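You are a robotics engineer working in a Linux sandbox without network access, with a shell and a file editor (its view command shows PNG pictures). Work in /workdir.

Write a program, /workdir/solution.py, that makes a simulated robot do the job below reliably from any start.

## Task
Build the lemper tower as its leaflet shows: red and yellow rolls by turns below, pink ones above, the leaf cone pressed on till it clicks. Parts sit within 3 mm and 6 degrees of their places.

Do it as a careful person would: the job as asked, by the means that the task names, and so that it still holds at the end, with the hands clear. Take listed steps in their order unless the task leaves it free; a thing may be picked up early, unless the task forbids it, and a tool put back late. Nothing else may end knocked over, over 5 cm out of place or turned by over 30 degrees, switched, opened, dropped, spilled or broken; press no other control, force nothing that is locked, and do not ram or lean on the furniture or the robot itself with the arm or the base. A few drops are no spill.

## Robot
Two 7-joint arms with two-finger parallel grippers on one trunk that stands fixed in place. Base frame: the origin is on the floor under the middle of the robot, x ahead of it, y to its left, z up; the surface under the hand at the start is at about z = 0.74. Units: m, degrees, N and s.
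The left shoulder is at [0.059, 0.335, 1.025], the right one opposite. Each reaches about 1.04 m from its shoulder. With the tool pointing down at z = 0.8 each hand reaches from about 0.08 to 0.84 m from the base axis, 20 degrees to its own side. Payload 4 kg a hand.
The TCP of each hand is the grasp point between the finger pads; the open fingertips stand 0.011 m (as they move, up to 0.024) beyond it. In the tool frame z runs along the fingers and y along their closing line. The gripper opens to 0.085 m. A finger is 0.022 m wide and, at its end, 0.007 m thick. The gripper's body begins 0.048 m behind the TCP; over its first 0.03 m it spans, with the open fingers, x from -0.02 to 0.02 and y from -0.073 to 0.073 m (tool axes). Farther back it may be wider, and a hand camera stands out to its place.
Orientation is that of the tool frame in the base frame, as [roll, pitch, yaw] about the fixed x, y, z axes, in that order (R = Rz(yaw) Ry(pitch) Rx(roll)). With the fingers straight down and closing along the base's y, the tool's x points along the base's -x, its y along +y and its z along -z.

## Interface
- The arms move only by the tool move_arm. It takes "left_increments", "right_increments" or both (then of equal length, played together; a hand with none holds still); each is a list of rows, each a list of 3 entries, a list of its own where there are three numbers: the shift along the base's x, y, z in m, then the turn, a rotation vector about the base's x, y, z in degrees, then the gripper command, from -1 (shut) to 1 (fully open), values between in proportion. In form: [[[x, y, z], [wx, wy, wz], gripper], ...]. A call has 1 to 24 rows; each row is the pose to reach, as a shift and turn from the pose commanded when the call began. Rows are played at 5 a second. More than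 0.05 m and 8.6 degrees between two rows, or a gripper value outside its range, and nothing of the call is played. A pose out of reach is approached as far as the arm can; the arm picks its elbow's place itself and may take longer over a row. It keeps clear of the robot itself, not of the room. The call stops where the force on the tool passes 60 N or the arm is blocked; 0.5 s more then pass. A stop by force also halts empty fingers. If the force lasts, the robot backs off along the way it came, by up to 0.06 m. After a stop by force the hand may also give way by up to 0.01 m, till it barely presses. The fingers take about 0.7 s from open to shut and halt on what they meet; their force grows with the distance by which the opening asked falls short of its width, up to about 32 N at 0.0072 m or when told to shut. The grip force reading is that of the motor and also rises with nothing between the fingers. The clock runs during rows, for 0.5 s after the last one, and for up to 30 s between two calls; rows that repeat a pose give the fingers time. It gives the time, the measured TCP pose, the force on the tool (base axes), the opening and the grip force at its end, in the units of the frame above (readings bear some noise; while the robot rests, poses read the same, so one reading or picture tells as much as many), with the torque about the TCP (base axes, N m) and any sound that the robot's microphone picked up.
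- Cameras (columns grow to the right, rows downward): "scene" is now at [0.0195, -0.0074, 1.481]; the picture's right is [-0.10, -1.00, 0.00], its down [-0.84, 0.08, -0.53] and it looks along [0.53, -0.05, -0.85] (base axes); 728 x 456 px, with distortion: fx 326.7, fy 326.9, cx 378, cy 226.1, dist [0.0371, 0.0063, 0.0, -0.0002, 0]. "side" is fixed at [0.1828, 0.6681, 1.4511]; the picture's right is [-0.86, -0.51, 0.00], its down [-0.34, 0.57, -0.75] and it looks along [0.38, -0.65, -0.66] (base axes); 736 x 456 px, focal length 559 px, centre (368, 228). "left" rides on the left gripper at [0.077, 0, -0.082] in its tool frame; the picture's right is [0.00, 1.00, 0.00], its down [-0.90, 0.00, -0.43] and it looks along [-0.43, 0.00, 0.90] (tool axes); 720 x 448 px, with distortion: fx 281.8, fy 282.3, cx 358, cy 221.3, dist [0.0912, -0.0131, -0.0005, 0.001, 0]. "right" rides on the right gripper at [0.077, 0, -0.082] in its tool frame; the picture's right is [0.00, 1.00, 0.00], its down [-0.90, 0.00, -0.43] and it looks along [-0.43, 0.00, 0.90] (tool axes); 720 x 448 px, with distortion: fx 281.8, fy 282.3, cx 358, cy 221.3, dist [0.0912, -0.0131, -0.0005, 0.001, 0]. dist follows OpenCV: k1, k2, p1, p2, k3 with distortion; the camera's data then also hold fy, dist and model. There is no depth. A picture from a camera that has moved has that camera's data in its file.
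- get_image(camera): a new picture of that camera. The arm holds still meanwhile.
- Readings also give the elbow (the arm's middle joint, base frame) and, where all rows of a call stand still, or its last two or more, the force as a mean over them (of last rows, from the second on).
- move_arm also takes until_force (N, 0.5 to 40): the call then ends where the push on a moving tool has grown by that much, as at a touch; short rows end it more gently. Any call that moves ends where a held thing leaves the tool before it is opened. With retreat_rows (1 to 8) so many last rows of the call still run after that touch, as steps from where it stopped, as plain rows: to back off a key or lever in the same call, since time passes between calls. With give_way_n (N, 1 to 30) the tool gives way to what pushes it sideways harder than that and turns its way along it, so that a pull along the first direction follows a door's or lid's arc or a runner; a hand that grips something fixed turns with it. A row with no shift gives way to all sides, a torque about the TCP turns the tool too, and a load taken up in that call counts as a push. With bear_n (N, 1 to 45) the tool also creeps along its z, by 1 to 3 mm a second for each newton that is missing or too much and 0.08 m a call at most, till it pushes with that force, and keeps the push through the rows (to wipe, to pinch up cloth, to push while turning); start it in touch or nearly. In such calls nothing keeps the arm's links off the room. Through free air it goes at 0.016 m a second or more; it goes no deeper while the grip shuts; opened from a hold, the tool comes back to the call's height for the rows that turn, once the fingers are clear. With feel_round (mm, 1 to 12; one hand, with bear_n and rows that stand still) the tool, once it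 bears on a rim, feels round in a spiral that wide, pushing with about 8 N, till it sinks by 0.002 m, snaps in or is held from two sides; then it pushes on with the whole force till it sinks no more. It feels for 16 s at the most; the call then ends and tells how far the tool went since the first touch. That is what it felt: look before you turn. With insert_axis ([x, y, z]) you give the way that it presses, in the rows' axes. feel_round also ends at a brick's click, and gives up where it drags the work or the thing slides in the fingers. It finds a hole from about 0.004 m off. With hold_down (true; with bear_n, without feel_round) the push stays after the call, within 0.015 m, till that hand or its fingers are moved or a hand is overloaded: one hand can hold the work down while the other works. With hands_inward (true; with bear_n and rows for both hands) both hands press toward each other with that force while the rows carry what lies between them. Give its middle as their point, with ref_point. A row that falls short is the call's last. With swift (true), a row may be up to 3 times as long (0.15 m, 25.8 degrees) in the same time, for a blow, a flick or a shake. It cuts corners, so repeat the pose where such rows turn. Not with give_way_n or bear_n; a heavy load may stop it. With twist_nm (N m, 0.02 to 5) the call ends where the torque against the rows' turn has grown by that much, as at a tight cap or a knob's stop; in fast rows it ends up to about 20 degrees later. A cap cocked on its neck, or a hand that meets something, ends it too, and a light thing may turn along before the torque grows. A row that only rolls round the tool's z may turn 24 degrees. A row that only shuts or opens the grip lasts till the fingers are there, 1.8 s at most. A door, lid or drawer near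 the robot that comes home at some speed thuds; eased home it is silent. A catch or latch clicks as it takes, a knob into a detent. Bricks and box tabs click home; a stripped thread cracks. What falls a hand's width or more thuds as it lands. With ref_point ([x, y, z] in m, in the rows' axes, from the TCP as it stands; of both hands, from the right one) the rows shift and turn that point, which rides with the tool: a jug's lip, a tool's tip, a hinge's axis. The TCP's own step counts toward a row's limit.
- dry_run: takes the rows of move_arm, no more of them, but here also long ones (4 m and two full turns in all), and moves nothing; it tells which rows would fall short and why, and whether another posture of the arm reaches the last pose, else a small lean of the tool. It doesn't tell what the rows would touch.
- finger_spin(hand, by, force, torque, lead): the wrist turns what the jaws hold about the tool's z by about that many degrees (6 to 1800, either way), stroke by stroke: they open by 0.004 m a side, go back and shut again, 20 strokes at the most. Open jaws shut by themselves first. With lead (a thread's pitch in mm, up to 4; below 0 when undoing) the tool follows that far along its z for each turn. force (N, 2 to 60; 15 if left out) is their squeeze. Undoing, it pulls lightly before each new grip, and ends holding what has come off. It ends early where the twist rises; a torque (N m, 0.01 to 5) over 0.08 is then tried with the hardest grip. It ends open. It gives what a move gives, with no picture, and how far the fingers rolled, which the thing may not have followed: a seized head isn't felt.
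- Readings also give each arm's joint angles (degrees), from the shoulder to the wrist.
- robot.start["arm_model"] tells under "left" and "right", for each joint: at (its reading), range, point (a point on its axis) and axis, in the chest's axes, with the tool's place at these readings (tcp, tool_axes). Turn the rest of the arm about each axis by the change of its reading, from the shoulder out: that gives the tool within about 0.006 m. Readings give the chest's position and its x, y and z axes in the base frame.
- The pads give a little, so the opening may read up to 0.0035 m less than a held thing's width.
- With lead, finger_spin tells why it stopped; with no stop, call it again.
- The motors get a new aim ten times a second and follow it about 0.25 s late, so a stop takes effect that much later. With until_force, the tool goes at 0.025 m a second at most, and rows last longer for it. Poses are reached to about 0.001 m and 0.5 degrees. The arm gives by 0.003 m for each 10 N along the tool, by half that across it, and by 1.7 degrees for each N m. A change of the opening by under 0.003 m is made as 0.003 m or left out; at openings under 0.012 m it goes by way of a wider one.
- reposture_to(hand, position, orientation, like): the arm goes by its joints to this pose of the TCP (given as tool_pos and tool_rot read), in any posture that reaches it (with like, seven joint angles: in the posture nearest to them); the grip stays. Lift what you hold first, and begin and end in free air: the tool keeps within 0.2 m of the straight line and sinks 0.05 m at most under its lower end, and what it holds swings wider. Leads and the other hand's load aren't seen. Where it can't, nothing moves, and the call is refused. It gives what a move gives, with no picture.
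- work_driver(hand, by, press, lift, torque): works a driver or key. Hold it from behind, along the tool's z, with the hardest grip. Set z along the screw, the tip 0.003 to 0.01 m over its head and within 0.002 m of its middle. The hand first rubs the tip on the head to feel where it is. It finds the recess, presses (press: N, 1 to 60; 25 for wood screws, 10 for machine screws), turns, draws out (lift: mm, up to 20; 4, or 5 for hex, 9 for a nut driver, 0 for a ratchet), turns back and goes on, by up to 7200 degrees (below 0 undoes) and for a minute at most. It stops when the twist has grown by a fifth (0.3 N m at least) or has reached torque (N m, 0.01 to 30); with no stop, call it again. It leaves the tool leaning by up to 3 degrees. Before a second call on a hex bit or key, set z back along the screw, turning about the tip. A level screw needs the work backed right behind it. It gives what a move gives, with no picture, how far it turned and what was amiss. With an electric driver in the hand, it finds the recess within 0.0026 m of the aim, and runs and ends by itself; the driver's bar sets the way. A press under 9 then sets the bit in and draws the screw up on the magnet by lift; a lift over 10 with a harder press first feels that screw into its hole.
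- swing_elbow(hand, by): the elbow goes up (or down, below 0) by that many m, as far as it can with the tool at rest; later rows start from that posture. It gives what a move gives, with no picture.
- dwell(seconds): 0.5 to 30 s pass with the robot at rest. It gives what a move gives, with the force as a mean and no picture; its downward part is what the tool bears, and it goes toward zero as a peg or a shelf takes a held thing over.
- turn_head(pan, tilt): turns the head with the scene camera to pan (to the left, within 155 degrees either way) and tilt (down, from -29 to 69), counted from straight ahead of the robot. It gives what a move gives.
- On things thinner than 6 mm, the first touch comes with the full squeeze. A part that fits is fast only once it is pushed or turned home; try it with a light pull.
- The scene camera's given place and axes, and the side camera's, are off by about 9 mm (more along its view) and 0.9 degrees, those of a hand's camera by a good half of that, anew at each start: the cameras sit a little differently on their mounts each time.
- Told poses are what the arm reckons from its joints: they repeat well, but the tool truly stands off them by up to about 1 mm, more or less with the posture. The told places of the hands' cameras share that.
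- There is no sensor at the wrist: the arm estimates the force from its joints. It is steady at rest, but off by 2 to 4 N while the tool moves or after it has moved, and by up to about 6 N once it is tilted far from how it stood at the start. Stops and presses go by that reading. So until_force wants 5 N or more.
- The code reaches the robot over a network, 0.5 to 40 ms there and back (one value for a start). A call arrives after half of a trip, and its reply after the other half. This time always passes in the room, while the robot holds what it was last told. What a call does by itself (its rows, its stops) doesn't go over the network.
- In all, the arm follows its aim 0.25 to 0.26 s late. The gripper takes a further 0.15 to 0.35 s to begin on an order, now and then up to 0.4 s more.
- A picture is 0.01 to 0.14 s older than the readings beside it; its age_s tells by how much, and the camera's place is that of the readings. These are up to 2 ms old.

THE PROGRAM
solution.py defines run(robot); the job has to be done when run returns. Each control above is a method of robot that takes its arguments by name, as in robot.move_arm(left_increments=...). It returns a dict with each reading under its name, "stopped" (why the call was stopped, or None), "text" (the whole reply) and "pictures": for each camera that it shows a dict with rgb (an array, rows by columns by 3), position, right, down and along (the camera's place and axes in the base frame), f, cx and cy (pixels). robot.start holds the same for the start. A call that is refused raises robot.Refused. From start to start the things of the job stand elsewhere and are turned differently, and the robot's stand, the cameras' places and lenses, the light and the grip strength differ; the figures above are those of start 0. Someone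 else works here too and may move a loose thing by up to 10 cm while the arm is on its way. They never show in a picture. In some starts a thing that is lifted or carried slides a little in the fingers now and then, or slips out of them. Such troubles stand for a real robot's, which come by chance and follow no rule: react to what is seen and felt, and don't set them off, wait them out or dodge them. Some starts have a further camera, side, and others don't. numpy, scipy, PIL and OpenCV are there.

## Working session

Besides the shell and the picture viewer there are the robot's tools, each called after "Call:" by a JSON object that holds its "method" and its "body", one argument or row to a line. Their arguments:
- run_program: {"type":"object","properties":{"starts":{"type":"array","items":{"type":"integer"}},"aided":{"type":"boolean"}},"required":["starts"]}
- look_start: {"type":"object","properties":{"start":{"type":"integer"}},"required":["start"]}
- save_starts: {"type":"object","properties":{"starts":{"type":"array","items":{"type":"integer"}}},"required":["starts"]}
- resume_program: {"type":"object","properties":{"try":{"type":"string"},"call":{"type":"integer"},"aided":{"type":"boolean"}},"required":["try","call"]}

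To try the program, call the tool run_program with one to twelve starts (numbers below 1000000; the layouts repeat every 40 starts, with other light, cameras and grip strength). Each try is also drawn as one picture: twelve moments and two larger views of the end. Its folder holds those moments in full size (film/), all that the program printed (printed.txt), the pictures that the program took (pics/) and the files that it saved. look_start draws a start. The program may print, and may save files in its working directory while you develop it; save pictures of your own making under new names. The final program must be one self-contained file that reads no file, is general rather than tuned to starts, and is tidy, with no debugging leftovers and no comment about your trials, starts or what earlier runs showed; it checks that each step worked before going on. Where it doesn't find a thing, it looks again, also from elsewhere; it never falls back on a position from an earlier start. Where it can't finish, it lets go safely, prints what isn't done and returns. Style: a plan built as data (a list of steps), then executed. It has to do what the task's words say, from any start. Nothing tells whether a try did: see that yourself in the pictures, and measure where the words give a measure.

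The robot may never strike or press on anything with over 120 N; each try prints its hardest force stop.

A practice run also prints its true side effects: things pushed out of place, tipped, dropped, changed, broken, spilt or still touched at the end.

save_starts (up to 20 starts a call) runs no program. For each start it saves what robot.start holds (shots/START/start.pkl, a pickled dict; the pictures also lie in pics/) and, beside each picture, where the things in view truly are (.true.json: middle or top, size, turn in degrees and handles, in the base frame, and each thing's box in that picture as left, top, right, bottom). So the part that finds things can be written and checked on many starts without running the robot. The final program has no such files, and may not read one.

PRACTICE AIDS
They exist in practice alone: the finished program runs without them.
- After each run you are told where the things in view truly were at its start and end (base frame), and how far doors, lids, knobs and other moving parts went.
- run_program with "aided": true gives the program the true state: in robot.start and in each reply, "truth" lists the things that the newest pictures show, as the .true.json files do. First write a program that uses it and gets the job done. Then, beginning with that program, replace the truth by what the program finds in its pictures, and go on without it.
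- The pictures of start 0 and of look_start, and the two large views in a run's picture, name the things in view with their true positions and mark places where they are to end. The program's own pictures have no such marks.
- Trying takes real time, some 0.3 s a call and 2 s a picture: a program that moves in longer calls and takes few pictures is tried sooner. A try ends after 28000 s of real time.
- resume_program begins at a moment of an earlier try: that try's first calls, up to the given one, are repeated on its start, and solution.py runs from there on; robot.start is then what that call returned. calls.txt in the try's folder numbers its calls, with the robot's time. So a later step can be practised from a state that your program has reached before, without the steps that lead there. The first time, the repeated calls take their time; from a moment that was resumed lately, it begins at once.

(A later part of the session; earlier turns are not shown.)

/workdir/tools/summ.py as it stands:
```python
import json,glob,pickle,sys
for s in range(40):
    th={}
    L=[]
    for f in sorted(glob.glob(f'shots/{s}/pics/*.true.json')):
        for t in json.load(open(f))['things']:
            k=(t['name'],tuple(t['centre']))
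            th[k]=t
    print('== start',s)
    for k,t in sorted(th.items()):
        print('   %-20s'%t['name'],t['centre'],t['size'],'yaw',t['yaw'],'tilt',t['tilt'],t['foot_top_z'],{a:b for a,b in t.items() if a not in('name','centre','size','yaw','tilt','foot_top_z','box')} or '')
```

```bash
cd /workdir; python3 tools/summ.py > view/summ.txt; for n in "tower base" "upper tier" "bamboo" "leaf cone" "parts board" "leaflet"; do echo "#### $n"; grep -E "==|$n" view/summ.txt | tr -d '\n' | sed 's/== start/\n/g' | sed "s/$n//; s/\[0.235, 0.235, 0.134\]//; s/\[0.182, 0.179, 0.048\]//; s/\[0.026, 0.025, 0.058\]//; s/\[0.041, 0.041, 0.075\]//; s/\[0.86, 0.245, 0.009\]//; s/  */ /g"; echo; done; grep roll view/summ.txt | grep -v "tilt 0" | sed 's/  */ /g;s/\[0.038, 0.06, 0.034\]//'; grep -v -E "==|roll|tower base|upper tier|bamboo|leaf|parts board" view/summ.txt
```

```text
#### tower base

 0 [0.472, -0.09, 0.816] yaw -92.0 tilt 0 [0.749, 0.883] 
 1 [0.453, 0.111, 0.816] yaw -91.0 tilt 0 [0.749, 0.883] 
 2 [0.511, -0.064, 0.816] yaw -89.0 tilt 0 [0.749, 0.883] 
 3 [0.477, -0.104, 0.816] yaw -176.0 tilt 0 [0.749, 0.883] 
 4 [0.623, 0.053, 0.816] yaw -90.0 tilt 0 [0.749, 0.883] 
 5 [0.575, 0.101, 0.816] yaw -89.0 tilt 0 [0.749, 0.883] 
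 6 [0.562, 0.107, 0.816] yaw -89.0 tilt 0 [0.749, 0.883] 
 7 [0.432, 0.035, 0.816] yaw -91.0 tilt 0 [0.749, 0.883] 
 8 [0.555, 0.069, 0.816] yaw -91.0 tilt 0 [0.749, 0.883] 
 9 [0.567, -0.003, 0.816] yaw -93.0 tilt 0 [0.749, 0.883] 
 10 [0.465, 0.105, 0.816] yaw -90.0 tilt 0 [0.749, 0.883] 
 11 [0.462, -0.013, 0.816] yaw -88.0 tilt 0 [0.749, 0.883] 
 12 [0.458, -0.044, 0.816] yaw -90.0 tilt 0 [0.749, 0.883] 
 13 [0.537, -0.003, 0.816] yaw -90.0 tilt 0 [0.749, 0.883] 
 14 [0.51, -0.091, 0.816] yaw -92.0 tilt 0 [0.749, 0.883] 
 15 [0.52, 0.109, 0.816] yaw -90.0 tilt 0 [0.749, 0.883] 
 16 [0.408, 0.017, 0.816] yaw -87.0 tilt 0 [0.749, 0.883] 
 17 [0.501, 0.006, 0.816] yaw -88.0 tilt 0 [0.749, 0.883] 
 18 [0.513, 0.068, 0.816] yaw -90.0 tilt 0 [0.749, 0.883] 
 19 [0.43, -0.043, 0.816] yaw -94.0 tilt 0 [0.749, 0.883] 
 20 [0.549, 0.017, 0.816] yaw -89.0 tilt 0 [0.749, 0.883] 
 21 [0.467, 0.114, 0.816] yaw 91.0 tilt 0 [0.749, 0.883] 
 22 [0.63, -0.096, 0.816] yaw -91.0 tilt 0 [0.749, 0.883] 
 23 [0.432, 0.073, 0.816] yaw -91.0 tilt 0 [0.749, 0.883] 
 24 [0.523, -0.001, 0.816] yaw -91.0 tilt 0 [0.749, 0.883] 
 25 [0.524, 0.044, 0.816] yaw -90.0 tilt 0 [0.749, 0.883] 
 26 [0.491, 0.118, 0.816] yaw 94.0 tilt 0 [0.749, 0.883] 
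 27 [0.575, 0.063, 0.816] yaw -92.0 tilt 0 [0.749, 0.883] 
 28 [0.561, -0.063, 0.816] yaw -1.0 tilt 0 [0.749, 0.883] 
 29 [0.582, -0.034, 0.816] yaw -89.0 tilt 0 [0.749, 0.883] 
 30 [0.472, -0.106, 0.816] yaw -94.0 tilt 0 [0.749, 0.883] 
 31 [0.424, -0.002, 0.816] yaw -89.0 tilt 0 [0.749, 0.883] 
 32 [0.448, 0.101, 0.816] yaw -91.0 tilt 0 [0.749, 0.883] 
 33 [0.585, 0.063, 0.816] yaw -87.0 tilt 0 [0.749, 0.883] 
 34 [0.606, 0.097, 0.816] yaw -88.0 tilt 0 [0.749, 0.883] 
 35 [0.53, -0.044, 0.816] yaw -89.0 tilt 0 [0.749, 0.883] 
 36 [0.409, -0.065, 0.816] yaw -88.0 tilt 0 [0.749, 0.883] 
 37 [0.545, 0.045, 0.816] yaw -89.0 tilt 0 [0.749, 0.883] 
 38 [0.517, 0.069, 0.816] yaw -98.0 tilt 0 [0.749, 0.883] 
 39 [0.461, -0.034, 0.816] yaw -90.0 tilt 0 [0.749, 0.883] 
#### upper tier

 0 [0.517, -0.326, 0.773] yaw 83.0 tilt 0 [0.749, 0.797] 
 1 [0.448, -0.129, 0.773] yaw -91.0 tilt 0 [0.749, 0.797] 
 2 [0.516, -0.304, 0.773] yaw -89.0 tilt 0 [0.749, 0.797] 
 3 [0.468, -0.34, 0.773] yaw -89.0 tilt 0 [0.749, 0.797] 
 4 [0.621, -0.187, 0.773] yaw -90.0 tilt 0 [0.749, 0.797] 
 5 [0.58, -0.139, 0.773] yaw -89.0 tilt 0 [0.749, 0.797] 
 6 [0.439, -0.255, 0.772] yaw 97.0 tilt 6 [0.739, 0.806] 
 7 [0.428, -0.205, 0.773] yaw -91.0 tilt 0 [0.749, 0.797] 
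 8 [0.552, -0.171, 0.773] yaw -91.0 tilt 0 [0.749, 0.797] 
 9 [0.685, -0.243, 0.772] yaw 82.0 tilt 5 [0.739, 0.805] 
 10 [0.465, -0.135, 0.773] yaw -90.0 tilt 0 [0.749, 0.797] 
 11 [0.408, -0.327, 0.773] yaw -176.0 tilt 0 [0.749, 0.797] 
 12 [0.397, -0.288, 0.773] yaw -164.0 tilt 0 [0.749, 0.797] 
 13 [0.447, -0.262, 0.773] yaw -14.0 tilt 0 [0.749, 0.797] 
 14 [0.503, -0.331, 0.773] yaw -92.0 tilt 0 [0.749, 0.797] 
 15 [0.416, -0.137, 0.773] yaw 12.0 tilt 0 [0.749, 0.797] 
 16 [0.419, -0.223, 0.773] yaw -87.0 tilt 0 [0.749, 0.797] 
 17 [0.51, -0.234, 0.773] yaw -88.0 tilt 0 [0.749, 0.797] 
 18 [0.514, -0.172, 0.773] yaw -90.0 tilt 0 [0.749, 0.797] 
 19 [0.415, -0.282, 0.773] yaw -94.0 tilt 0 [0.749, 0.797] 
 20 [0.501, -0.226, 0.773] yaw 100.0 tilt 0 [0.749, 0.797] 
 21 [0.501, -0.123, 0.773] yaw 174.0 tilt 0 [0.749, 0.797] 
 22 [0.627, -0.336, 0.773] yaw -91.0 tilt 0 [0.749, 0.797] 
 23 [0.535, -0.177, 0.773] yaw 169.0 tilt 0 [0.749, 0.797] 
 24 [0.521, -0.241, 0.773] yaw -91.0 tilt 0 [0.749, 0.797] 
 25 [0.426, -0.228, 0.773] yaw 117.0 tilt 0 [0.749, 0.797] 
 26 [0.375, -0.179, 0.773] yaw 176.0 tilt 0 [0.749, 0.797] 
 27 [0.439, -0.191, 0.772] yaw 120.0 tilt 6 [0.737, 0.808] 
 28 [0.596, -0.289, 0.773] yaw -92.0 tilt 0 [0.749, 0.797] 
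 29 [0.585, -0.274, 0.773] yaw -89.0 tilt 0 [0.749, 0.797] 
 30 [0.399, -0.345, 0.773] yaw -171.0 tilt 0 [0.749, 0.797] 
 31 [0.303, -0.318, 0.773] yaw -52.0 tilt 6 [0.736, 0.809] 
 32 [0.551, -0.135, 0.773] yaw 85.0 tilt 0 [0.749, 0.797] 
 33 [0.557, -0.2, 0.773] yaw -91.0 tilt 0 [0.749, 0.797] 
 34 [0.614, -0.143, 0.773] yaw -88.0 tilt 0 [0.749, 0.797] 
 35 [0.481, -0.301, 0.773] yaw -84.0 tilt 0 [0.749, 0.797] 
 36 [0.416, -0.305, 0.773] yaw -88.0 tilt 0 [0.749, 0.797] 
 37 [0.548, -0.195, 0.773] yaw -89.0 tilt 0 [0.749, 0.797] 
 38 [0.536, -0.175, 0.773] yaw -92.0 tilt 0 [0.749, 0.797] 
 39 [0.462, -0.274, 0.773] yaw -90.0 tilt 0 [0.749, 0.797] 
#### bamboo

 0 spacer [0.39, -0.504, 0.778] yaw 103.0 tilt 0 [0.749, 0.807] 
 1 spacer [0.601, -0.313, 0.752] yaw 87.0 tilt 90 [0.735, 0.77] 
 2 spacer [0.4, -0.448, 0.778] yaw -129.0 tilt 0 [0.749, 0.807] 
 3 spacer [0.458, -0.5, 0.778] yaw -165.0 tilt 0 [0.749, 0.807] 
 4 spacer [0.527, -0.413, 0.752] yaw -2.0 tilt 90 [0.735, 0.77] 
 5 spacer [0.426, -0.334, 0.752] yaw 99.0 tilt 90 [0.735, 0.77] 
 6 spacer [0.619, -0.268, 0.778] yaw 88.0 tilt 0 [0.749, 0.807] 
 7 spacer [0.284, -0.362, 0.769] yaw 128.0 tilt 0 [0.74, 0.798] 
 8 spacer [0.715, -0.11, 0.752] yaw 81.0 tilt 90 [0.736, 0.769] 
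 9 spacer [0.704, -0.404, 0.752] yaw -93.0 tilt 90 [0.736, 0.769] 
 10 spacer [0.492, -0.293, 0.778] yaw -23.0 tilt 0 [0.749, 0.807] 
 11 spacer [0.591, -0.387, 0.778] yaw 148.0 tilt 0 [0.749, 0.807] 
 12 spacer [0.626, -0.196, 0.752] yaw -90.0 tilt 90 [0.736, 0.769] 
 13 spacer [0.544, -0.431, 0.778] yaw 28.0 tilt 0 [0.749, 0.807] 
 14 spacer [0.381, -0.422, 0.778] yaw -179.0 tilt 0 [0.749, 0.807] 
 15 spacer [0.455, -0.301, 0.778] yaw 56.0 tilt 0 [0.749, 0.807] 
 16 spacer [0.423, -0.393, 0.778] yaw -118.0 tilt 0 [0.749, 0.807] 
 17 spacer [0.49, -0.465, 0.752] yaw -179.0 tilt 90 [0.735, 0.77] 
 18 spacer [0.433, -0.321, 0.778] yaw -11.0 tilt 0 [0.749, 0.807] 
 19 spacer [0.348, -0.453, 0.778] yaw -175.0 tilt 0 [0.749, 0.807] 
 20 spacer [0.559, -0.375, 0.778] yaw -65.0 tilt 0 [0.749, 0.807] 
 21 spacer [0.339, -0.076, 0.778] yaw 90.0 tilt 0 [0.749, 0.807] 
 22 spacer [0.504, -0.492, 0.778] yaw 156.0 tilt 0 [0.749, 0.807] 
 23 spacer [0.372, -0.342, 0.778] yaw -114.0 tilt 0 [0.749, 0.807] 
 24 spacer [0.38, -0.33, 0.769] yaw -27.0 tilt 0 [0.74, 0.798] 
 25 spacer [0.418, -0.382, 0.778] yaw 139.0 tilt 0 [0.749, 0.807] 
 26 spacer [0.425, -0.377, 0.752] yaw 179.0 tilt 90 [0.735, 0.77] 
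 27 spacer [0.586, -0.387, 0.769] yaw 15.0 tilt 0 [0.74, 0.798] 
 28 spacer [0.505, -0.423, 0.778] yaw -35.0 tilt 0 [0.749, 0.807] 
 29 spacer [0.561, -0.447, 0.778] yaw 88.0 tilt 0 [0.749, 0.807] 
 30 spacer [0.44, -0.492, 0.778] yaw -19.0 tilt 0 [0.749, 0.807] 
 31 spacer [0.491, -0.474, 0.752] yaw 2.0 tilt 90 [0.74, 0.765] 
 32 spacer [0.389, -0.297, 0.778] yaw 56.0 tilt 0 [0.749, 0.807] 
 33 spacer [0.727, -0.137, 0.752] yaw 92.0 tilt 90 [0.735, 0.77] 
 34 spacer [0.447, -0.072, 0.752] yaw -88.0 tilt 90 [0.74, 0.765] 
 35 spacer [0.437, -0.444, 0.778] yaw -137.0 tilt 0 [0.749, 0.807] 
 36 spacer [0.51, -0.431, 0.778] yaw 24.0 tilt 0 [0.749, 0.807] 
 37 spacer [0.444, -0.348, 0.778] yaw 83.0 tilt 0 [0.749, 0.807] 
 38 spacer [0.465, -0.331, 0.778] yaw 146.0 tilt 0 [0.749, 0.807] 
 39 spacer [0.365, -0.439, 0.778] yaw 133.0 tilt 0 [0.749, 0.807] 
#### leaf cone

 0 [0.559, -0.486, 0.762] yaw -28.0 tilt 108 [0.726, 0.797] 
 1 [0.474, -0.268, 0.762] yaw 165.0 tilt 108 [0.731, 0.793] 
 2 [0.63, -0.483, 0.762] yaw -21.0 tilt 108 [0.731, 0.793] 
 3 [0.561, -0.518, 0.762] yaw -39.0 tilt 108 [0.726, 0.797] 
 4 [0.663, -0.387, 0.759] yaw -29.0 tilt 92 [0.729, 0.789] 
 5 [0.688, -0.282, 0.762] yaw -58.0 tilt 108 [0.726, 0.797] 
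 6 [0.629, -0.366, 0.753] yaw -103.0 tilt 108 [0.714, 0.792] 
 7 [0.452, -0.355, 0.762] yaw 175.0 tilt 108 [0.731, 0.793] 
 8 [0.61, -0.421, 0.753] yaw 30.0 tilt 108 [0.714, 0.792] 
 9 [0.551, -0.423, 0.762] yaw -98.0 tilt 108 [0.726, 0.797] 
 10 [0.566, -0.28, 0.762] yaw -79.0 tilt 108 [0.726, 0.797] 
 11 [0.537, -0.391, 0.786] yaw 92.0 tilt 0 [0.749, 0.824] 
 12 [0.452, -0.526, 0.753] yaw -10.0 tilt 108 [0.717, 0.788] 
 13 [0.611, -0.416, 0.762] yaw 179.0 tilt 108 [0.731, 0.793] 
 14 [0.6, -0.552, 0.757] yaw -55.0 tilt 98 [0.726, 0.787] 
 15 [0.62, -0.383, 0.753] yaw 159.0 tilt 108 [0.717, 0.788] 
 16 [0.518, -0.377, 0.762] yaw -23.0 tilt 108 [0.726, 0.797] 
 17 [0.613, -0.469, 0.753] yaw 32.0 tilt 108 [0.714, 0.792] 
 18 [0.559, -0.407, 0.753] yaw 121.0 tilt 108 [0.717, 0.788] 
 19 [0.512, -0.44, 0.762] yaw -28.0 tilt 108 [0.731, 0.793] 
 20 [0.634, -0.386, 0.762] yaw -145.0 tilt 108 [0.731, 0.793] 
 21 [0.545, -0.299, 0.762] yaw -129.0 tilt 108 [0.731, 0.793] 
 22 [0.719, -0.508, 0.762] yaw 33.0 tilt 108 [0.726, 0.797] 
 23 [0.434, -0.336, 0.762] yaw 167.0 tilt 108 [0.731, 0.793] 
 24 [0.582, -0.404, 0.762] yaw 148.0 tilt 108 [0.731, 0.793] 
 25 [0.657, -0.41, 0.753] yaw -71.0 tilt 108 [0.716, 0.79] 
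 26 [0.561, -0.297, 0.762] yaw -4.0 tilt 108 [0.731, 0.793] 
 27 [0.676, -0.364, 0.762] yaw -60.0 tilt 108 [0.731, 0.793] 
 28 [0.638, -0.49, 0.759] yaw -173.0 tilt 91 [0.734, 0.785] 
 29 [0.71, -0.465, 0.762] yaw -5.0 tilt 86 [0.737, 0.787] 
 30 [0.543, -0.507, 0.762] yaw -138.0 tilt 108 [0.726, 0.797] 
 31 [0.535, -0.406, 0.762] yaw 143.0 tilt 108 [0.726, 0.797] 
 32 [0.461, -0.355, 0.756] yaw -128.0 tilt 99 [0.722, 0.791] 
 33 [0.616, -0.483, 0.753] yaw -8.0 tilt 108 [0.714, 0.792] 
 34 [0.706, -0.308, 0.762] yaw 147.0 tilt 108 [0.731, 0.793] 
 35 [0.653, -0.463, 0.762] yaw -56.0 tilt 108 [0.731, 0.793] 
 36 [0.441, -0.475, 0.762] yaw -142.0 tilt 108 [0.731, 0.793] 
 37 [0.687, -0.428, 0.753] yaw -103.0 tilt 108 [0.716, 0.79] 
 38 [0.598, -0.363, 0.765] yaw -92.0 tilt 82 [0.739, 0.791] 
 39 [0.572, -0.414, 0.762] yaw -70.0 tilt 108 [0.731, 0.793] 
#### parts board

 0 tower [0.472, -0.09, 0.744] yaw -92.0 tilt 0 [0.74, 0.749] 
 1 tower [0.453, 0.111, 0.744] yaw -91.0 tilt 0 [0.74, 0.749] 
 2 tower [0.511, -0.064, 0.744] yaw -89.0 tilt 0 [0.74, 0.749] 
 3 tower [0.466, -0.1, 0.744] yaw -89.0 tilt 0 [0.74, 0.749] 
 4 tower [0.623, 0.053, 0.744] yaw -90.0 tilt 0 [0.74, 0.749] 
 5 tower [0.575, 0.101, 0.744] yaw -89.0 tilt 0 [0.74, 0.749] 
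 6 tower [0.562, 0.107, 0.744] yaw -89.0 tilt 0 [0.74, 0.749] 
 7 tower [0.432, 0.035, 0.744] yaw -91.0 tilt 0 [0.74, 0.749] 
 8 tower [0.555, 0.069, 0.744] yaw -91.0 tilt 0 [0.74, 0.749] 
 9 tower [0.567, -0.003, 0.744] yaw -93.0 tilt 0 [0.74, 0.749] 
 10 tower [0.465, 0.105, 0.744] yaw -90.0 tilt 0 [0.74, 0.749] 
 11 tower [0.462, -0.013, 0.744] yaw -88.0 tilt 0 [0.74, 0.749] 
 12 tower [0.458, -0.044, 0.744] yaw -90.0 tilt 0 [0.74, 0.749] 
 13 tower [0.537, -0.003, 0.744] yaw -90.0 tilt 0 [0.74, 0.749] 
 14 tower [0.51, -0.091, 0.744] yaw -92.0 tilt 0 [0.74, 0.749] 
 15 tower [0.52, 0.109, 0.744] yaw -90.0 tilt 0 [0.74, 0.749] 
 16 tower [0.408, 0.017, 0.744] yaw -87.0 tilt 0 [0.74, 0.749] 
 17 tower [0.501, 0.006, 0.744] yaw -88.0 tilt 0 [0.74, 0.749] 
 18 tower [0.513, 0.068, 0.744] yaw -90.0 tilt 0 [0.74, 0.749] 
 19 tower [0.43, -0.043, 0.744] yaw -94.0 tilt 0 [0.74, 0.749] 
 20 tower [0.549, 0.017, 0.744] yaw -89.0 tilt 0 [0.74, 0.749] 
 21 tower [0.454, 0.099, 0.744] yaw -88.0 tilt 0 [0.74, 0.749] 
 22 tower [0.63, -0.096, 0.744] yaw -91.0 tilt 0 [0.74, 0.749] 
 23 tower [0.432, 0.073, 0.744] yaw -91.0 tilt 0 [0.74, 0.749] 
 24 tower [0.523, -0.001, 0.744] yaw -91.0 tilt 0 [0.74, 0.749] 
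 25 tower [0.524, 0.044, 0.744] yaw -90.0 tilt 0 [0.74, 0.749] 
 26 tower [0.465, 0.105, 0.744] yaw -90.0 tilt 0 [0.74, 0.749] 
 27 tower [0.575, 0.063, 0.744] yaw -92.0 tilt 0 [0.74, 0.749] 
 28 tower [0.603, -0.049, 0.744] yaw -92.0 tilt 0 [0.74, 0.749] 
 29 tower [0.582, -0.034, 0.744] yaw -89.0 tilt 0 [0.74, 0.749] 
 30 tower [0.472, -0.106, 0.744] yaw -94.0 tilt 0 [0.74, 0.749] 
 31 tower [0.424, -0.002, 0.744] yaw -89.0 tilt 0 [0.74, 0.749] 
 32 tower [0.448, 0.101, 0.744] yaw -91.0 tilt 0 [0.74, 0.749] 
 33 tower [0.561, 0.04, 0.744] yaw -91.0 tilt 0 [0.74, 0.749] 
 34 tower [0.606, 0.097, 0.744] yaw -88.0 tilt 0 [0.74, 0.749] 
 35 tower [0.53, -0.044, 0.744] yaw -89.0 tilt 0 [0.74, 0.749] 
 36 tower [0.409, -0.065, 0.744] yaw -88.0 tilt 0 [0.74, 0.749] 
 37 tower [0.545, 0.045, 0.744] yaw -89.0 tilt 0 [0.74, 0.749] 
 38 tower [0.543, 0.065, 0.744] yaw -92.0 tilt 0 [0.74, 0.749] 
 39 tower [0.461, -0.034, 0.744] yaw -90.0 tilt 0 [0.74, 0.749] 
#### leaflet

 0 tower [0.761, 0.063, 0.873] [0.42, 0.193, 0.265] yaw -97.0 tilt 0 [0.74, 1.005] 
 1
 2 tower [0.817, 0.147, 0.873] [0.42, 0.193, 0.265] yaw -103.0 tilt 0 [0.74, 1.005] 
 3 tower [0.768, 0.08, 0.873] [0.42, 0.193, 0.265] yaw -93.0 tilt 0 [0.74, 1.005] 
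 4
 5
 6
 7
 8
 9
 10 tower [0.753, 0.211, 0.873] [0.42, 0.193, 0.265] yaw -86.0 tilt 0 [0.74, 1.005] 
 11 tower [0.801, 0.113, 0.873] [0.42, 0.193, 0.265] yaw -100.0 tilt 0 [0.74, 1.005] 
 12 tower [0.793, 0.049, 0.873] [0.42, 0.193, 0.265] yaw -97.0 tilt 0 [0.74, 1.005] 
 13 tower [0.82, 0.125, 0.873] [0.42, 0.193, 0.265] yaw -83.0 tilt 0 [0.74, 1.005] 
 14 tower [0.765, 0.126, 0.873] [0.42, 0.193, 0.265] yaw -92.0 tilt 0 [0.74, 1.005] 
 15
 16 tower [0.673, 0.154, 0.873] [0.42, 0.193, 0.265] yaw -90.0 tilt 0 [0.74, 1.005] 
 17 tower [0.835, 0.187, 0.873] [0.42, 0.193, 0.265] yaw -96.0 tilt 0 [0.74, 1.005] 
 18
 19 tower [0.77, 0.036, 0.873] [0.42, 0.193, 0.265] yaw -91.0 tilt 0 [0.74, 1.005] 
 20
 21 tower [0.787, 0.263, 0.873] [0.42, 0.193, 0.265] yaw -94.0 tilt 0 [0.74, 1.005] 
 22
 23 tower [0.723, 0.268, 0.873] [0.42, 0.193, 0.265] yaw -89.0 tilt 0 [0.74, 1.005] 
 24
 25
 26 tower [0.764, 0.191, 0.873] [0.42, 0.193, 0.265] yaw -91.0 tilt 0 [0.74, 1.005] 
 27
 28
 29 tower [0.868, 0.096, 0.873] [0.42, 0.193, 0.265] yaw -78.0 tilt 0 [0.74, 1.005] 
 30
 31 tower [0.755, 0.106, 0.873] [0.42, 0.193, 0.265] yaw -88.0 tilt 0 [0.74, 1.005] 
 32
 33
 34
 35 tower [0.81, 0.097, 0.873] [0.42, 0.193, 0.265] yaw -93.0 tilt 0 [0.74, 1.005] 
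 36 tower [0.769, 0.062, 0.873] [0.42, 0.193, 0.265] yaw -74.0 tilt 0 [0.74, 1.005] 
 37
 38
 39
 yellow party roll [0.316, 0.194, 0.759]  yaw -25.0 tilt 90 [0.74, 0.778] 
 pink party roll [0.275, 0.29, 0.757]  yaw -161.0 tilt 180 [0.74, 0.774] 
 red party roll [0.332, 0.066, 0.764]  yaw -87.0 tilt 14 [0.74, 0.788] 
 yellow party roll [0.492, 0.344, 0.764]  yaw 99.0 tilt 14 [0.74, 0.788] 
 red party roll [0.28, 0.22, 0.759]  yaw -137.0 tilt 22 [0.736, 0.782] 
 red party roll [0.425, 0.248, 0.764]  yaw 42.0 tilt 17 [0.738, 0.79] 
 yellow party roll [0.328, 0.376, 0.763]  yaw 49.0 tilt 13 [0.738, 0.788] 
 pink party roll [0.391, 0.449, 0.759]  yaw -64.0 tilt 90 [0.74, 0.778] 
 yellow party roll [0.636, 0.436, 0.765]  yaw 174.0 tilt 15 [0.74, 0.79] 
 red party roll [0.355, 0.27, 0.759]  yaw 33.0 tilt 90 [0.74, 0.778] 
 yellow party roll [0.335, 0.37, 0.757]  yaw 1.0 tilt 180 [0.74, 0.774] 
 red party roll [0.383, 0.234, 0.765]  yaw 111.0 tilt 15 [0.739, 0.791] 
 yellow party roll [0.643, 0.48, 0.765]  yaw 99.0 tilt 15 [0.74, 0.79] 
 yellow party roll [0.668, 0.416, 0.765]  yaw 110.0 tilt 16 [0.739, 0.791] 
 pink party roll [0.39, 0.354, 0.763]  yaw -52.0 tilt 13 [0.738, 0.788] 
 yellow party roll [0.542, 0.481, 0.765]  yaw -57.0 tilt 22 [0.737, 0.792] 
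 pink party roll [0.302, 0.469, 0.759]  yaw -168.0 tilt 90 [0.74, 0.778] 
 pink party roll [0.62, 0.095, 0.764]  yaw 99.0 tilt 13 [0.739, 0.789] 
 pink party roll [0.326, 0.365, 0.764]  yaw -57.0 tilt 15 [0.739, 0.79] 
   sieve disc           [0.645, -0.635, 0.75] [0.086, 0.086, 0.021] yaw -90.0 tilt 0 [0.74, 0.761] 
```

```bash
cd /workdir; cat > tools/mont.py <<'E'
import cv2,sys,numpy as np
def mont(files,out,cols=3,scale=1.0,labels=None):
    ims=[cv2.imread(f) if isinstance(f,str) else f for f in files]
    h=int(max(i.shape[0] for i in ims)*scale); w=int(max(i.shape[1] for i in ims)*scale)
    rows=(len(ims)+cols-1)//cols
    M=np.zeros((rows*h,cols*w,3),np.uint8)
    for k,i in enumerate(ims):
        i=cv2.resize(i,None,fx=scale,fy=scale,interpolation=cv2.INTER_AREA if scale<1 else cv2.INTER_CUBIC)[:h,:w]
        if labels: cv2.putText(i,str(labels[k]),(5,22),0,0.7,(0,0,255),2)
        M[k//cols*h:k//cols*h+i.shape[0],k%cols*w:k%cols*w+i.shape[1]]=i
    cv2.imwrite(out,M)
if __name__=='__main__':
    out=sys.argv[1]; cols=int(sys.argv[2]); sc=float(sys.argv[3])
    mont(sys.argv[4:],out,cols,sc,[f[-22:] for f in sys.argv[4:]])
E
python3 - <<'E'
import sys; sys.path.insert(0,'tools')
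from mont import mont
for b in range(0,40,9):
    r=list(range(b,min(40,b+9)))
    mont([f'shots/{s}/pics/000_scene.png' for s in r],f'view/sc{b}.png',3,0.9,r)
import cv2
i=cv2.imread('shots/0/pics/000_scene.png')[40:180,225:415]
cv2.imwrite('view/leaf0.png',cv2.resize(i,None,fx=6,fy=6,interpolation=cv2.INTER_CUBIC))
E
```

```text
(no output)
```

View /workdir/view/sc0.png

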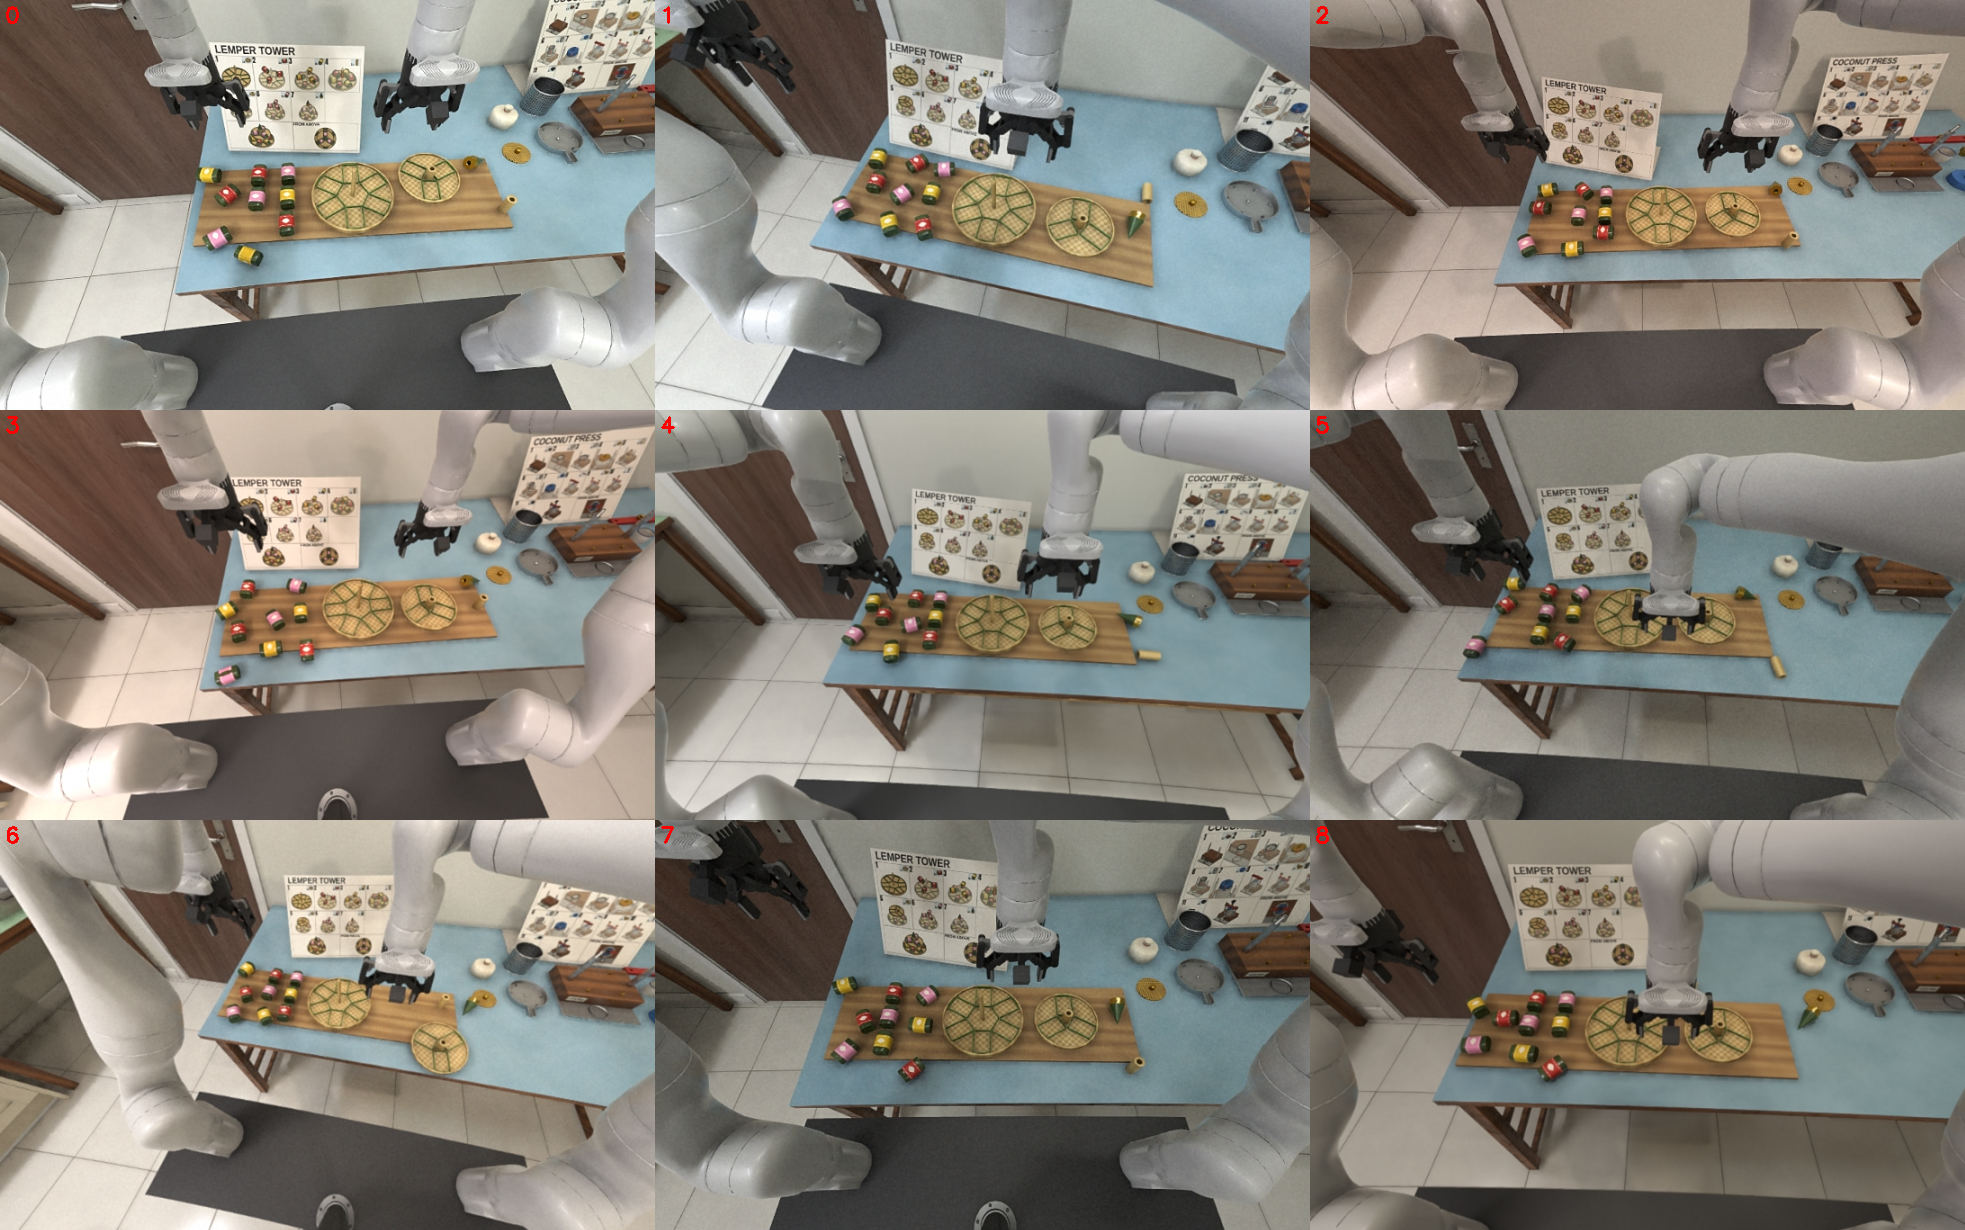

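View /workdir/view/leaf0.png

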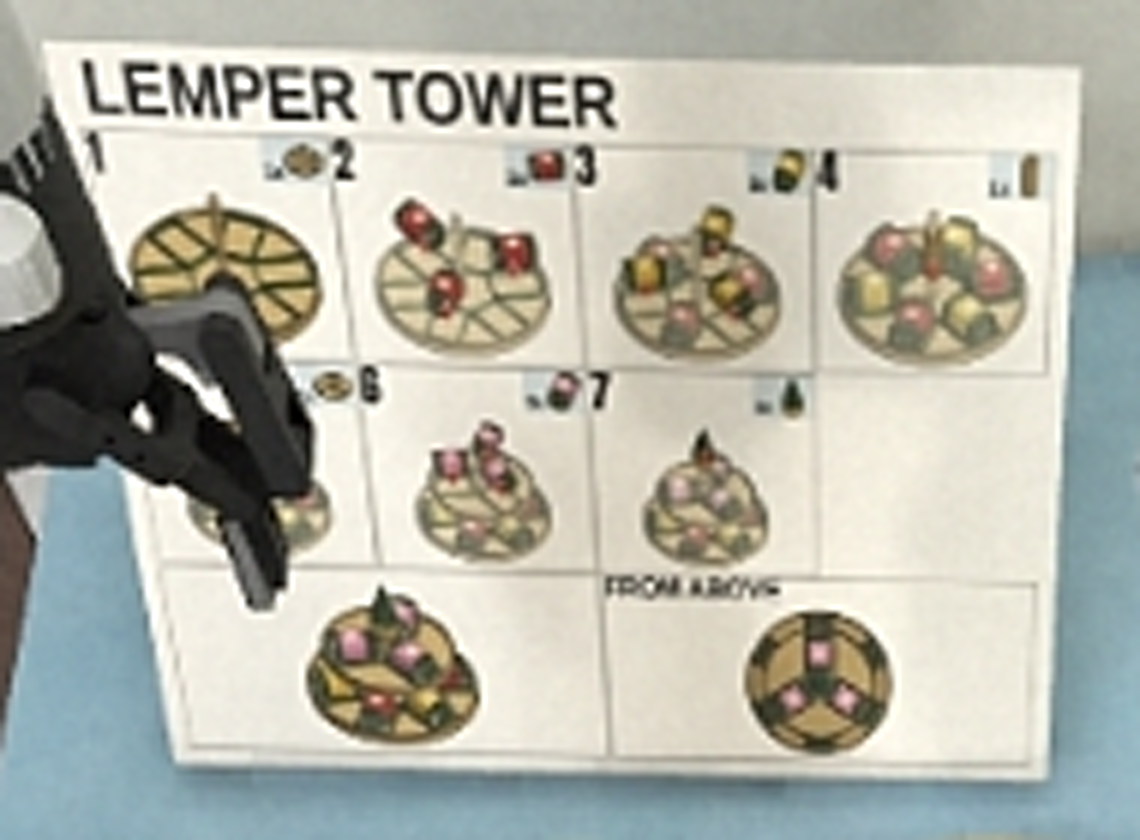

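```bash
cd /workdir; cat > tools/explore_lib.py <<'E'
import numpy as np, cv2, pickle, json
from scipy.spatial.transform import Rotation as Rot
def RM(rpy): return Rot.from_euler('xyz',rpy,degrees=True).as_matrix()
def Rz(a): return Rot.from_euler('z',a,degrees=True).as_matrix()
def Ry(a): return Rot.from_euler('y',a,degrees=True).as_matrix()
def Rx(a): return Rot.from_euler('x',a,degrees=True).as_matrix()
DOWN=np.diag([-1.,1,-1])
CAMP=np.array([0.077,0,-0.082]); CAMD=np.array([-0.4315,0,0.9021])
class Arm:
    def __init__(s,robot,hand):
        s.r=robot; s.h=hand; s.last=robot.start; s.g=1.0
        s.p=np.array(robot.start[hand+'_tool_pos']); s.R=RM(robot.start[hand+'_tool_rot'])
    def sync(s,rep):
        s.last=rep; s.p=np.array(rep[s.h+'_tool_pos']); s.R=RM(rep[s.h+'_tool_rot'])
    def go(s,p=None,R=None,g=None,step=0.04,ang=8,hold=0,**kw):
        p=s.p if p is None else np.array(p,float); R=s.R if R is None else R
        if g is not None: s.g=g
        d=p-s.p; w=Rot.from_matrix(R@s.R.T).as_rotvec(degrees=True)
        n=max(1,int(np.ceil(max(np.linalg.norm(d)/step,np.linalg.norm(w)/ang))))
        while n>0:
            m=min(n,24-hold); f=m/n
            rows=[[list(d*f*(k+1)/m),list(w*f*(k+1)/m),s.g] for k in range(m)]
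            rows+=[rows[-1]]*hold
            rep=s.r.move_arm(**{s.h+'_increments':rows},**kw)
            s.last=rep
            if rep['stopped']:
                print('stopped',rep['stopped']); s.sync(rep); return rep
            s.p=s.p+d*f; s.R=Rot.from_rotvec(w*f,degrees=True).as_matrix()@s.R
            d=d*(1-f); w=w*(1-f); n-=m
        e=np.linalg.norm(np.array(rep[s.h+'_tool_pos'])-s.p)
        if e>0.002: print('err',e,rep['text'])
        return rep
    def look(s,target,R,dist,name):
        cam=np.array(target)-R@CAMD*dist
        s.go(cam-R@CAMP,R)
        return s.shot(name)
    def shot(s,name):
        rep=s.r.get_image(camera=s.h)
        pickle.dump(rep,open(name+'.pkl','wb'))
        return rep
E
cat tools/explore_lib.py > solution.py; cat >> solution.py <<'E'
def run(robot):
    L=Arm(robot,'left'); Rr=Arm(robot,'right')
    T=robot.start['truth']; print(T)
    r=Rr.go([0.35,-0.4,1.1]); print(r['text']); print(r.keys(), r['pictures'].keys())
    L.go([0.45,0.1,1.1])
    for k,(y,z) in enumerate([(0.17,0.93),(0.06,0.93),(-0.05,0.93),(-0.05,0.80),(0.06,0.82),(0.17,0.82)]):
        x=0.74+(z-0.873)*0.45+ (y-0.063)*0.12
        R=Rz(-7)@Ry(-25)@DOWN
        L.look([x,y,z],R,0.2,f'leaf{k}')
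    L.go([0.45,0.0,1.05],DOWN)
    r=L.look([0.472,-0.09,0.76],Ry(25)@DOWN,0.26,'base0'); print(r['text'])
    L.look([0.472,-0.09,0.8],Ry(-15)@DOWN,0.24,'base1')
    L.go([0.45,0.2,1.05],DOWN)
    L.look([0.395,0.097,0.766],DOWN,0.16,'roll0')
    L.look([0.316,0.194,0.766],DOWN,0.16,'roll1')
    L.go([0.45,0.3,1.05],DOWN)
    Rr.look([0.517,-0.326,0.76],Ry(25)@DOWN,0.22,'tier0')
    Rr.look([0.517,-0.326,0.76],Ry(-20)@DOWN,0.2,'tier1')
    Rr.go([0.5,-0.45,0.95],DOWN)
    Rr.look([0.559,-0.486,0.762],Ry(20)@DOWN,0.17,'cone0')
    Rr.look([0.559,-0.486,0.762],Rz(-25)@Ry(-25)@DOWN,0.16,'cone1')
    Rr.go([0.45,-0.5,0.95],DOWN)
    Rr.look([0.39,-0.504,0.79],Ry(0)@DOWN,0.16,'sp0')
E
```

```text
(no output)
```

Call:
{"method": "run_program", "body": {
  "starts": [0],
  "aided": true
}}

```text
start 0: the program ran to its end; ended at 42 s after 37 calls; force stops 0; side effects: none; picture: runs/003_start0/film.png
truly, at the start (base frame, m): tower base middle [0.472, -0.09, 0.816], turned -92.0 degrees; bamboo spacer middle [0.39, -0.504, 0.778], turned 103.0 degrees; upper tier middle [0.517, -0.326, 0.773], turned 83.0 degrees; red party roll middle [0.395, 0.097, 0.766], turned -89.0 degrees; yellow party roll middle [0.316, 0.194, 0.759], turned -25.0 degrees; red party roll middle [0.502, 0.262, 0.766], turned 44.0 degrees; yellow party roll middle [0.579, 0.323, 0.766], turned 170.0 degrees; red party roll middle [0.563, 0.177, 0.766], turned -96.0 degrees; yellow party roll middle [0.478, 0.095, 0.766], turned -90.0 degrees; pink party roll middle [0.369, 0.274, 0.766], turned 29.0 degrees; pink party roll middle [0.48, 0.179, 0.766], turned -96.0 degrees; pink party roll middle [0.56, 0.092, 0.766], turned -90.0 degrees; leaf cone middle [0.559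, -0.486, 0.762], turned -28.0 degrees; tower parts board middle [0.472, -0.09, 0.744], turned -92.0 degrees; tower leaflet middle [0.761, 0.063, 0.873], turned -97.0 degrees
truly, at the end (base frame, m): tower base middle [0.472, -0.09, 0.816], turned -92.0 degrees; bamboo spacer middle [0.39, -0.504, 0.778], turned 103.0 degrees; upper tier middle [0.517, -0.326, 0.773], turned 83.0 degrees; red party roll middle [0.395, 0.097, 0.766], turned -89.0 degrees; yellow party roll middle [0.316, 0.194, 0.759], turned -25.0 degrees; red party roll middle [0.502, 0.262, 0.766], turned 44.0 degrees; yellow party roll middle [0.579, 0.323, 0.766], turned 170.0 degrees; red party roll middle [0.563, 0.177, 0.766], turned -96.0 degrees; yellow party roll middle [0.478, 0.095, 0.766], turned -90.0 degrees; pink party roll middle [0.369, 0.274, 0.766], turned 29.0 degrees; pink party roll middle [0.48, 0.179, 0.766], turned -96.0 degrees; pink party roll middle [0.56, 0.092, 0.766], turned -90.0 degrees; leaf cone middle [0.559, -0.486, 0.762], turned -28.0 degrees; sieve disc middle [0.595, -0.635, 0.75], turned -90.0 degrees; pulp bag middle [0.735, -0.635, 0.772], turned -90.0 degrees; drip pan middle [0.619, -0.785, 0.75], turned -90.0 degrees
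9, 0.323, 0.766], 'size': [0.038, 0.06, 0.034], 'yaw': 170.0, 'tilt': 0, 'foot_top_z': [0.749, 0.783]}, {'name': 'red party roll', 'centre': [0.563, 0.177, 0.766], 'size': [0.038, 0.06, 0.034], 'yaw': -96.0, 'tilt': 0, 'foot_top_z': [0.749, 0.783]}, {'name': 'yellow party roll', 'centre': [0.478, 0.095, 0.766], 'size': [0.038, 0.06, 0.034], 'yaw': -90.0, 'tilt': 0, 'foot_top_z': [0.749, 0.783]}, {'name': 'pink party roll', 'centre': [0.369, 0.274, 0.766], 'size': [0.038, 0.06, 0.034], 'yaw': 29.0, 'tilt': 0, 'foot_top_z': [0.749, 0.783]}, {'name': 'pink party roll', 'centre': [0.48, 0.179, 0.766], 'size': [0.038, 0.06, 0.034], 'yaw': -96.0, 'tilt': 0, 'foot_top_z': [0.749, 0.783]}, {'name': 'pink party roll', 'centre': [0.56, 0.092, 0.766], 'size': [0.038, 0.06, 0.034], 'yaw': -90.0, 'tilt': 0, 'foot_top_z': [0.749, 0.783]}, {'name': 'leaf cone', 'centre': [0.559, -0.486, 0.762], 'size': [0.041, 0.041, 0.075], 'yaw': -28.0, 'tilt': 108, 'foot_top_z': [0.726, 0.797]}, {'name': 'tower parts board', 'centre': [0.472, -0.09, 0.744], 'size': [0.86, 0.245, 0.009], 'yaw': -92.0, 'tilt': 0, 'foot_top_z': [0.74, 0.749]}, {'name': 'tower leaflet', 'centre': [0.761, 0.063, 0.873], 'size': [0.42, 0.193, 0.265], 'yaw': -97.0, 'tilt': 0, 'foot_top_z': [0.74, 1.005]}]
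t: 2.8
left_tool_pos: [0.506, 0.199, 1.0294]
left_tool_rot: [180.0, 0.0, -179.9]
left_force: [0.4, -0.5, 0.2]
left_torque: [0.16, 0.26, -0.03]
left_opening: 0.0851
left_grip_force: 0.0
left_joint angles: [-7.7, 26.9, -38.0, 80.6, 16.5, 78.1, 149.3]
left_elbow: [0.2439, 0.3619, 1.4021]
right_tool_pos: [0.3498, -0.3999, 1.1004]
right_tool_rot: [179.7, 0.2, 180.0]
right_force: [-1.4, 0.2, -3.4]
right_torque: [0.07, -0.05, -0.1]
right_opening: 0.0851
right_grip_force: 0.2
right_joint angles: [-93.4, 18.5, -100.7, 97.0, 18.0, 86.4, 171.1]
right_elbow: [0.0389, -0.457, 1.4258]
right joints allow a turn about the tool's z of: [360.0, -50.0]
chest position: [0.0, -0.0001, 1.0249]
chest axes: [[1.0, 0.0, 0.0], [0.0, 1.0, 0.0], [0.0, 0.0, 1.0]]
head pan, tilt: [-5.6, 57.9]
dict_keys(['stopped', 'text', 't', 'left_tool_pos', 'left_tool_rot', 'left_force', 'left_torque', 'left_opening', 'left_grip_force', 'left_joint angles', 'left_elbow', 'right_tool_pos', 'right_tool_rot', 'right_force', 'right_torque', 'right_opening', 'right_grip_force', 'right_joint angles', 'right_elbow', "right joints allow a turn about the tool's z of", 'chest position', 'chest axes', 'head pan, tilt', 'truth', 'pictures']) dict_keys([])
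taken
```

```bash
cd /workdir; ls runs/003_start0 runs/003_start0/pics | head -80; cat runs/003_start0/calls.txt | cut -c1-150 | head -5; python3 - <<'E'
import sys; sys.path.insert(0,'tools')
from mont import mont
import glob
f=sorted(glob.glob('runs/003_start0/pics/*.png')); print(f)
E
```

```text
runs/003_start0:
base0.pkl
base1.pkl
calls.txt
cone0.pkl
cone1.pkl
film
film.png
leaf0.pkl
leaf1.pkl
leaf2.pkl
leaf3.pkl
leaf4.pkl
leaf5.pkl
pics
printed.txt
roll0.pkl
roll1.pkl
solution.py
sp0.pkl
tier0.pkl
tier1.pkl

runs/003_start0/pics:
000_left.json
000_left.png
000_right.json
000_right.png
000_scene.json
000_scene.png
000_side.json
000_side.png
005_left.json
005_left.png
007_left.json
007_left.png
009_left.json
009_left.png
012_left.json
012_left.png
014_left.json
014_left.png
016_left.json
016_left.png
020_left.json
020_left.png
022_left.json
022_left.png
026_left.json
026_left.png
028_left.json
028_left.png
032_right.json
032_right.png
034_right.json
034_right.png
037_right.json
037_right.png
040_right.json
040_right.png
043_right.json
043_right.png
1 2.8 s move_arm
2 4.1 s move_arm
3 6.3 s move_arm
4 6.3 s get_image
5 7.4 s move_arm
['runs/003_start0/pics/000_left.png', 'runs/003_start0/pics/000_right.png', 'runs/003_start0/pics/000_scene.png', 'runs/003_start0/pics/000_side.png', 'runs/003_start0/pics/005_left.png', 'runs/003_start0/pics/007_left.png', 'runs/003_start0/pics/009_left.png', 'runs/003_start0/pics/012_left.png', 'runs/003_start0/pics/014_left.png', 'runs/003_start0/pics/016_left.png', 'runs/003_start0/pics/020_left.png', 'runs/003_start0/pics/022_left.png', 'runs/003_start0/pics/026_left.png', 'runs/003_start0/pics/028_left.png', 'runs/003_start0/pics/032_right.png', 'runs/003_start0/pics/034_right.png', 'runs/003_start0/pics/037_right.png', 'runs/003_start0/pics/040_right.png',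 'runs/003_start0/pics/043_right.png']
```

```bash
cd /workdir; python3 - <<'E'
import sys; sys.path.insert(0,'tools')
from mont import mont
import glob,cv2
f=sorted(glob.glob('runs/003_start0/pics/*.png'))[4:]
mont([cv2.rotate(cv2.imread(x),cv2.ROTATE_180) for x in f[:6]],'view/a.png',2,1.2)
E
```

```text
(no output)
```

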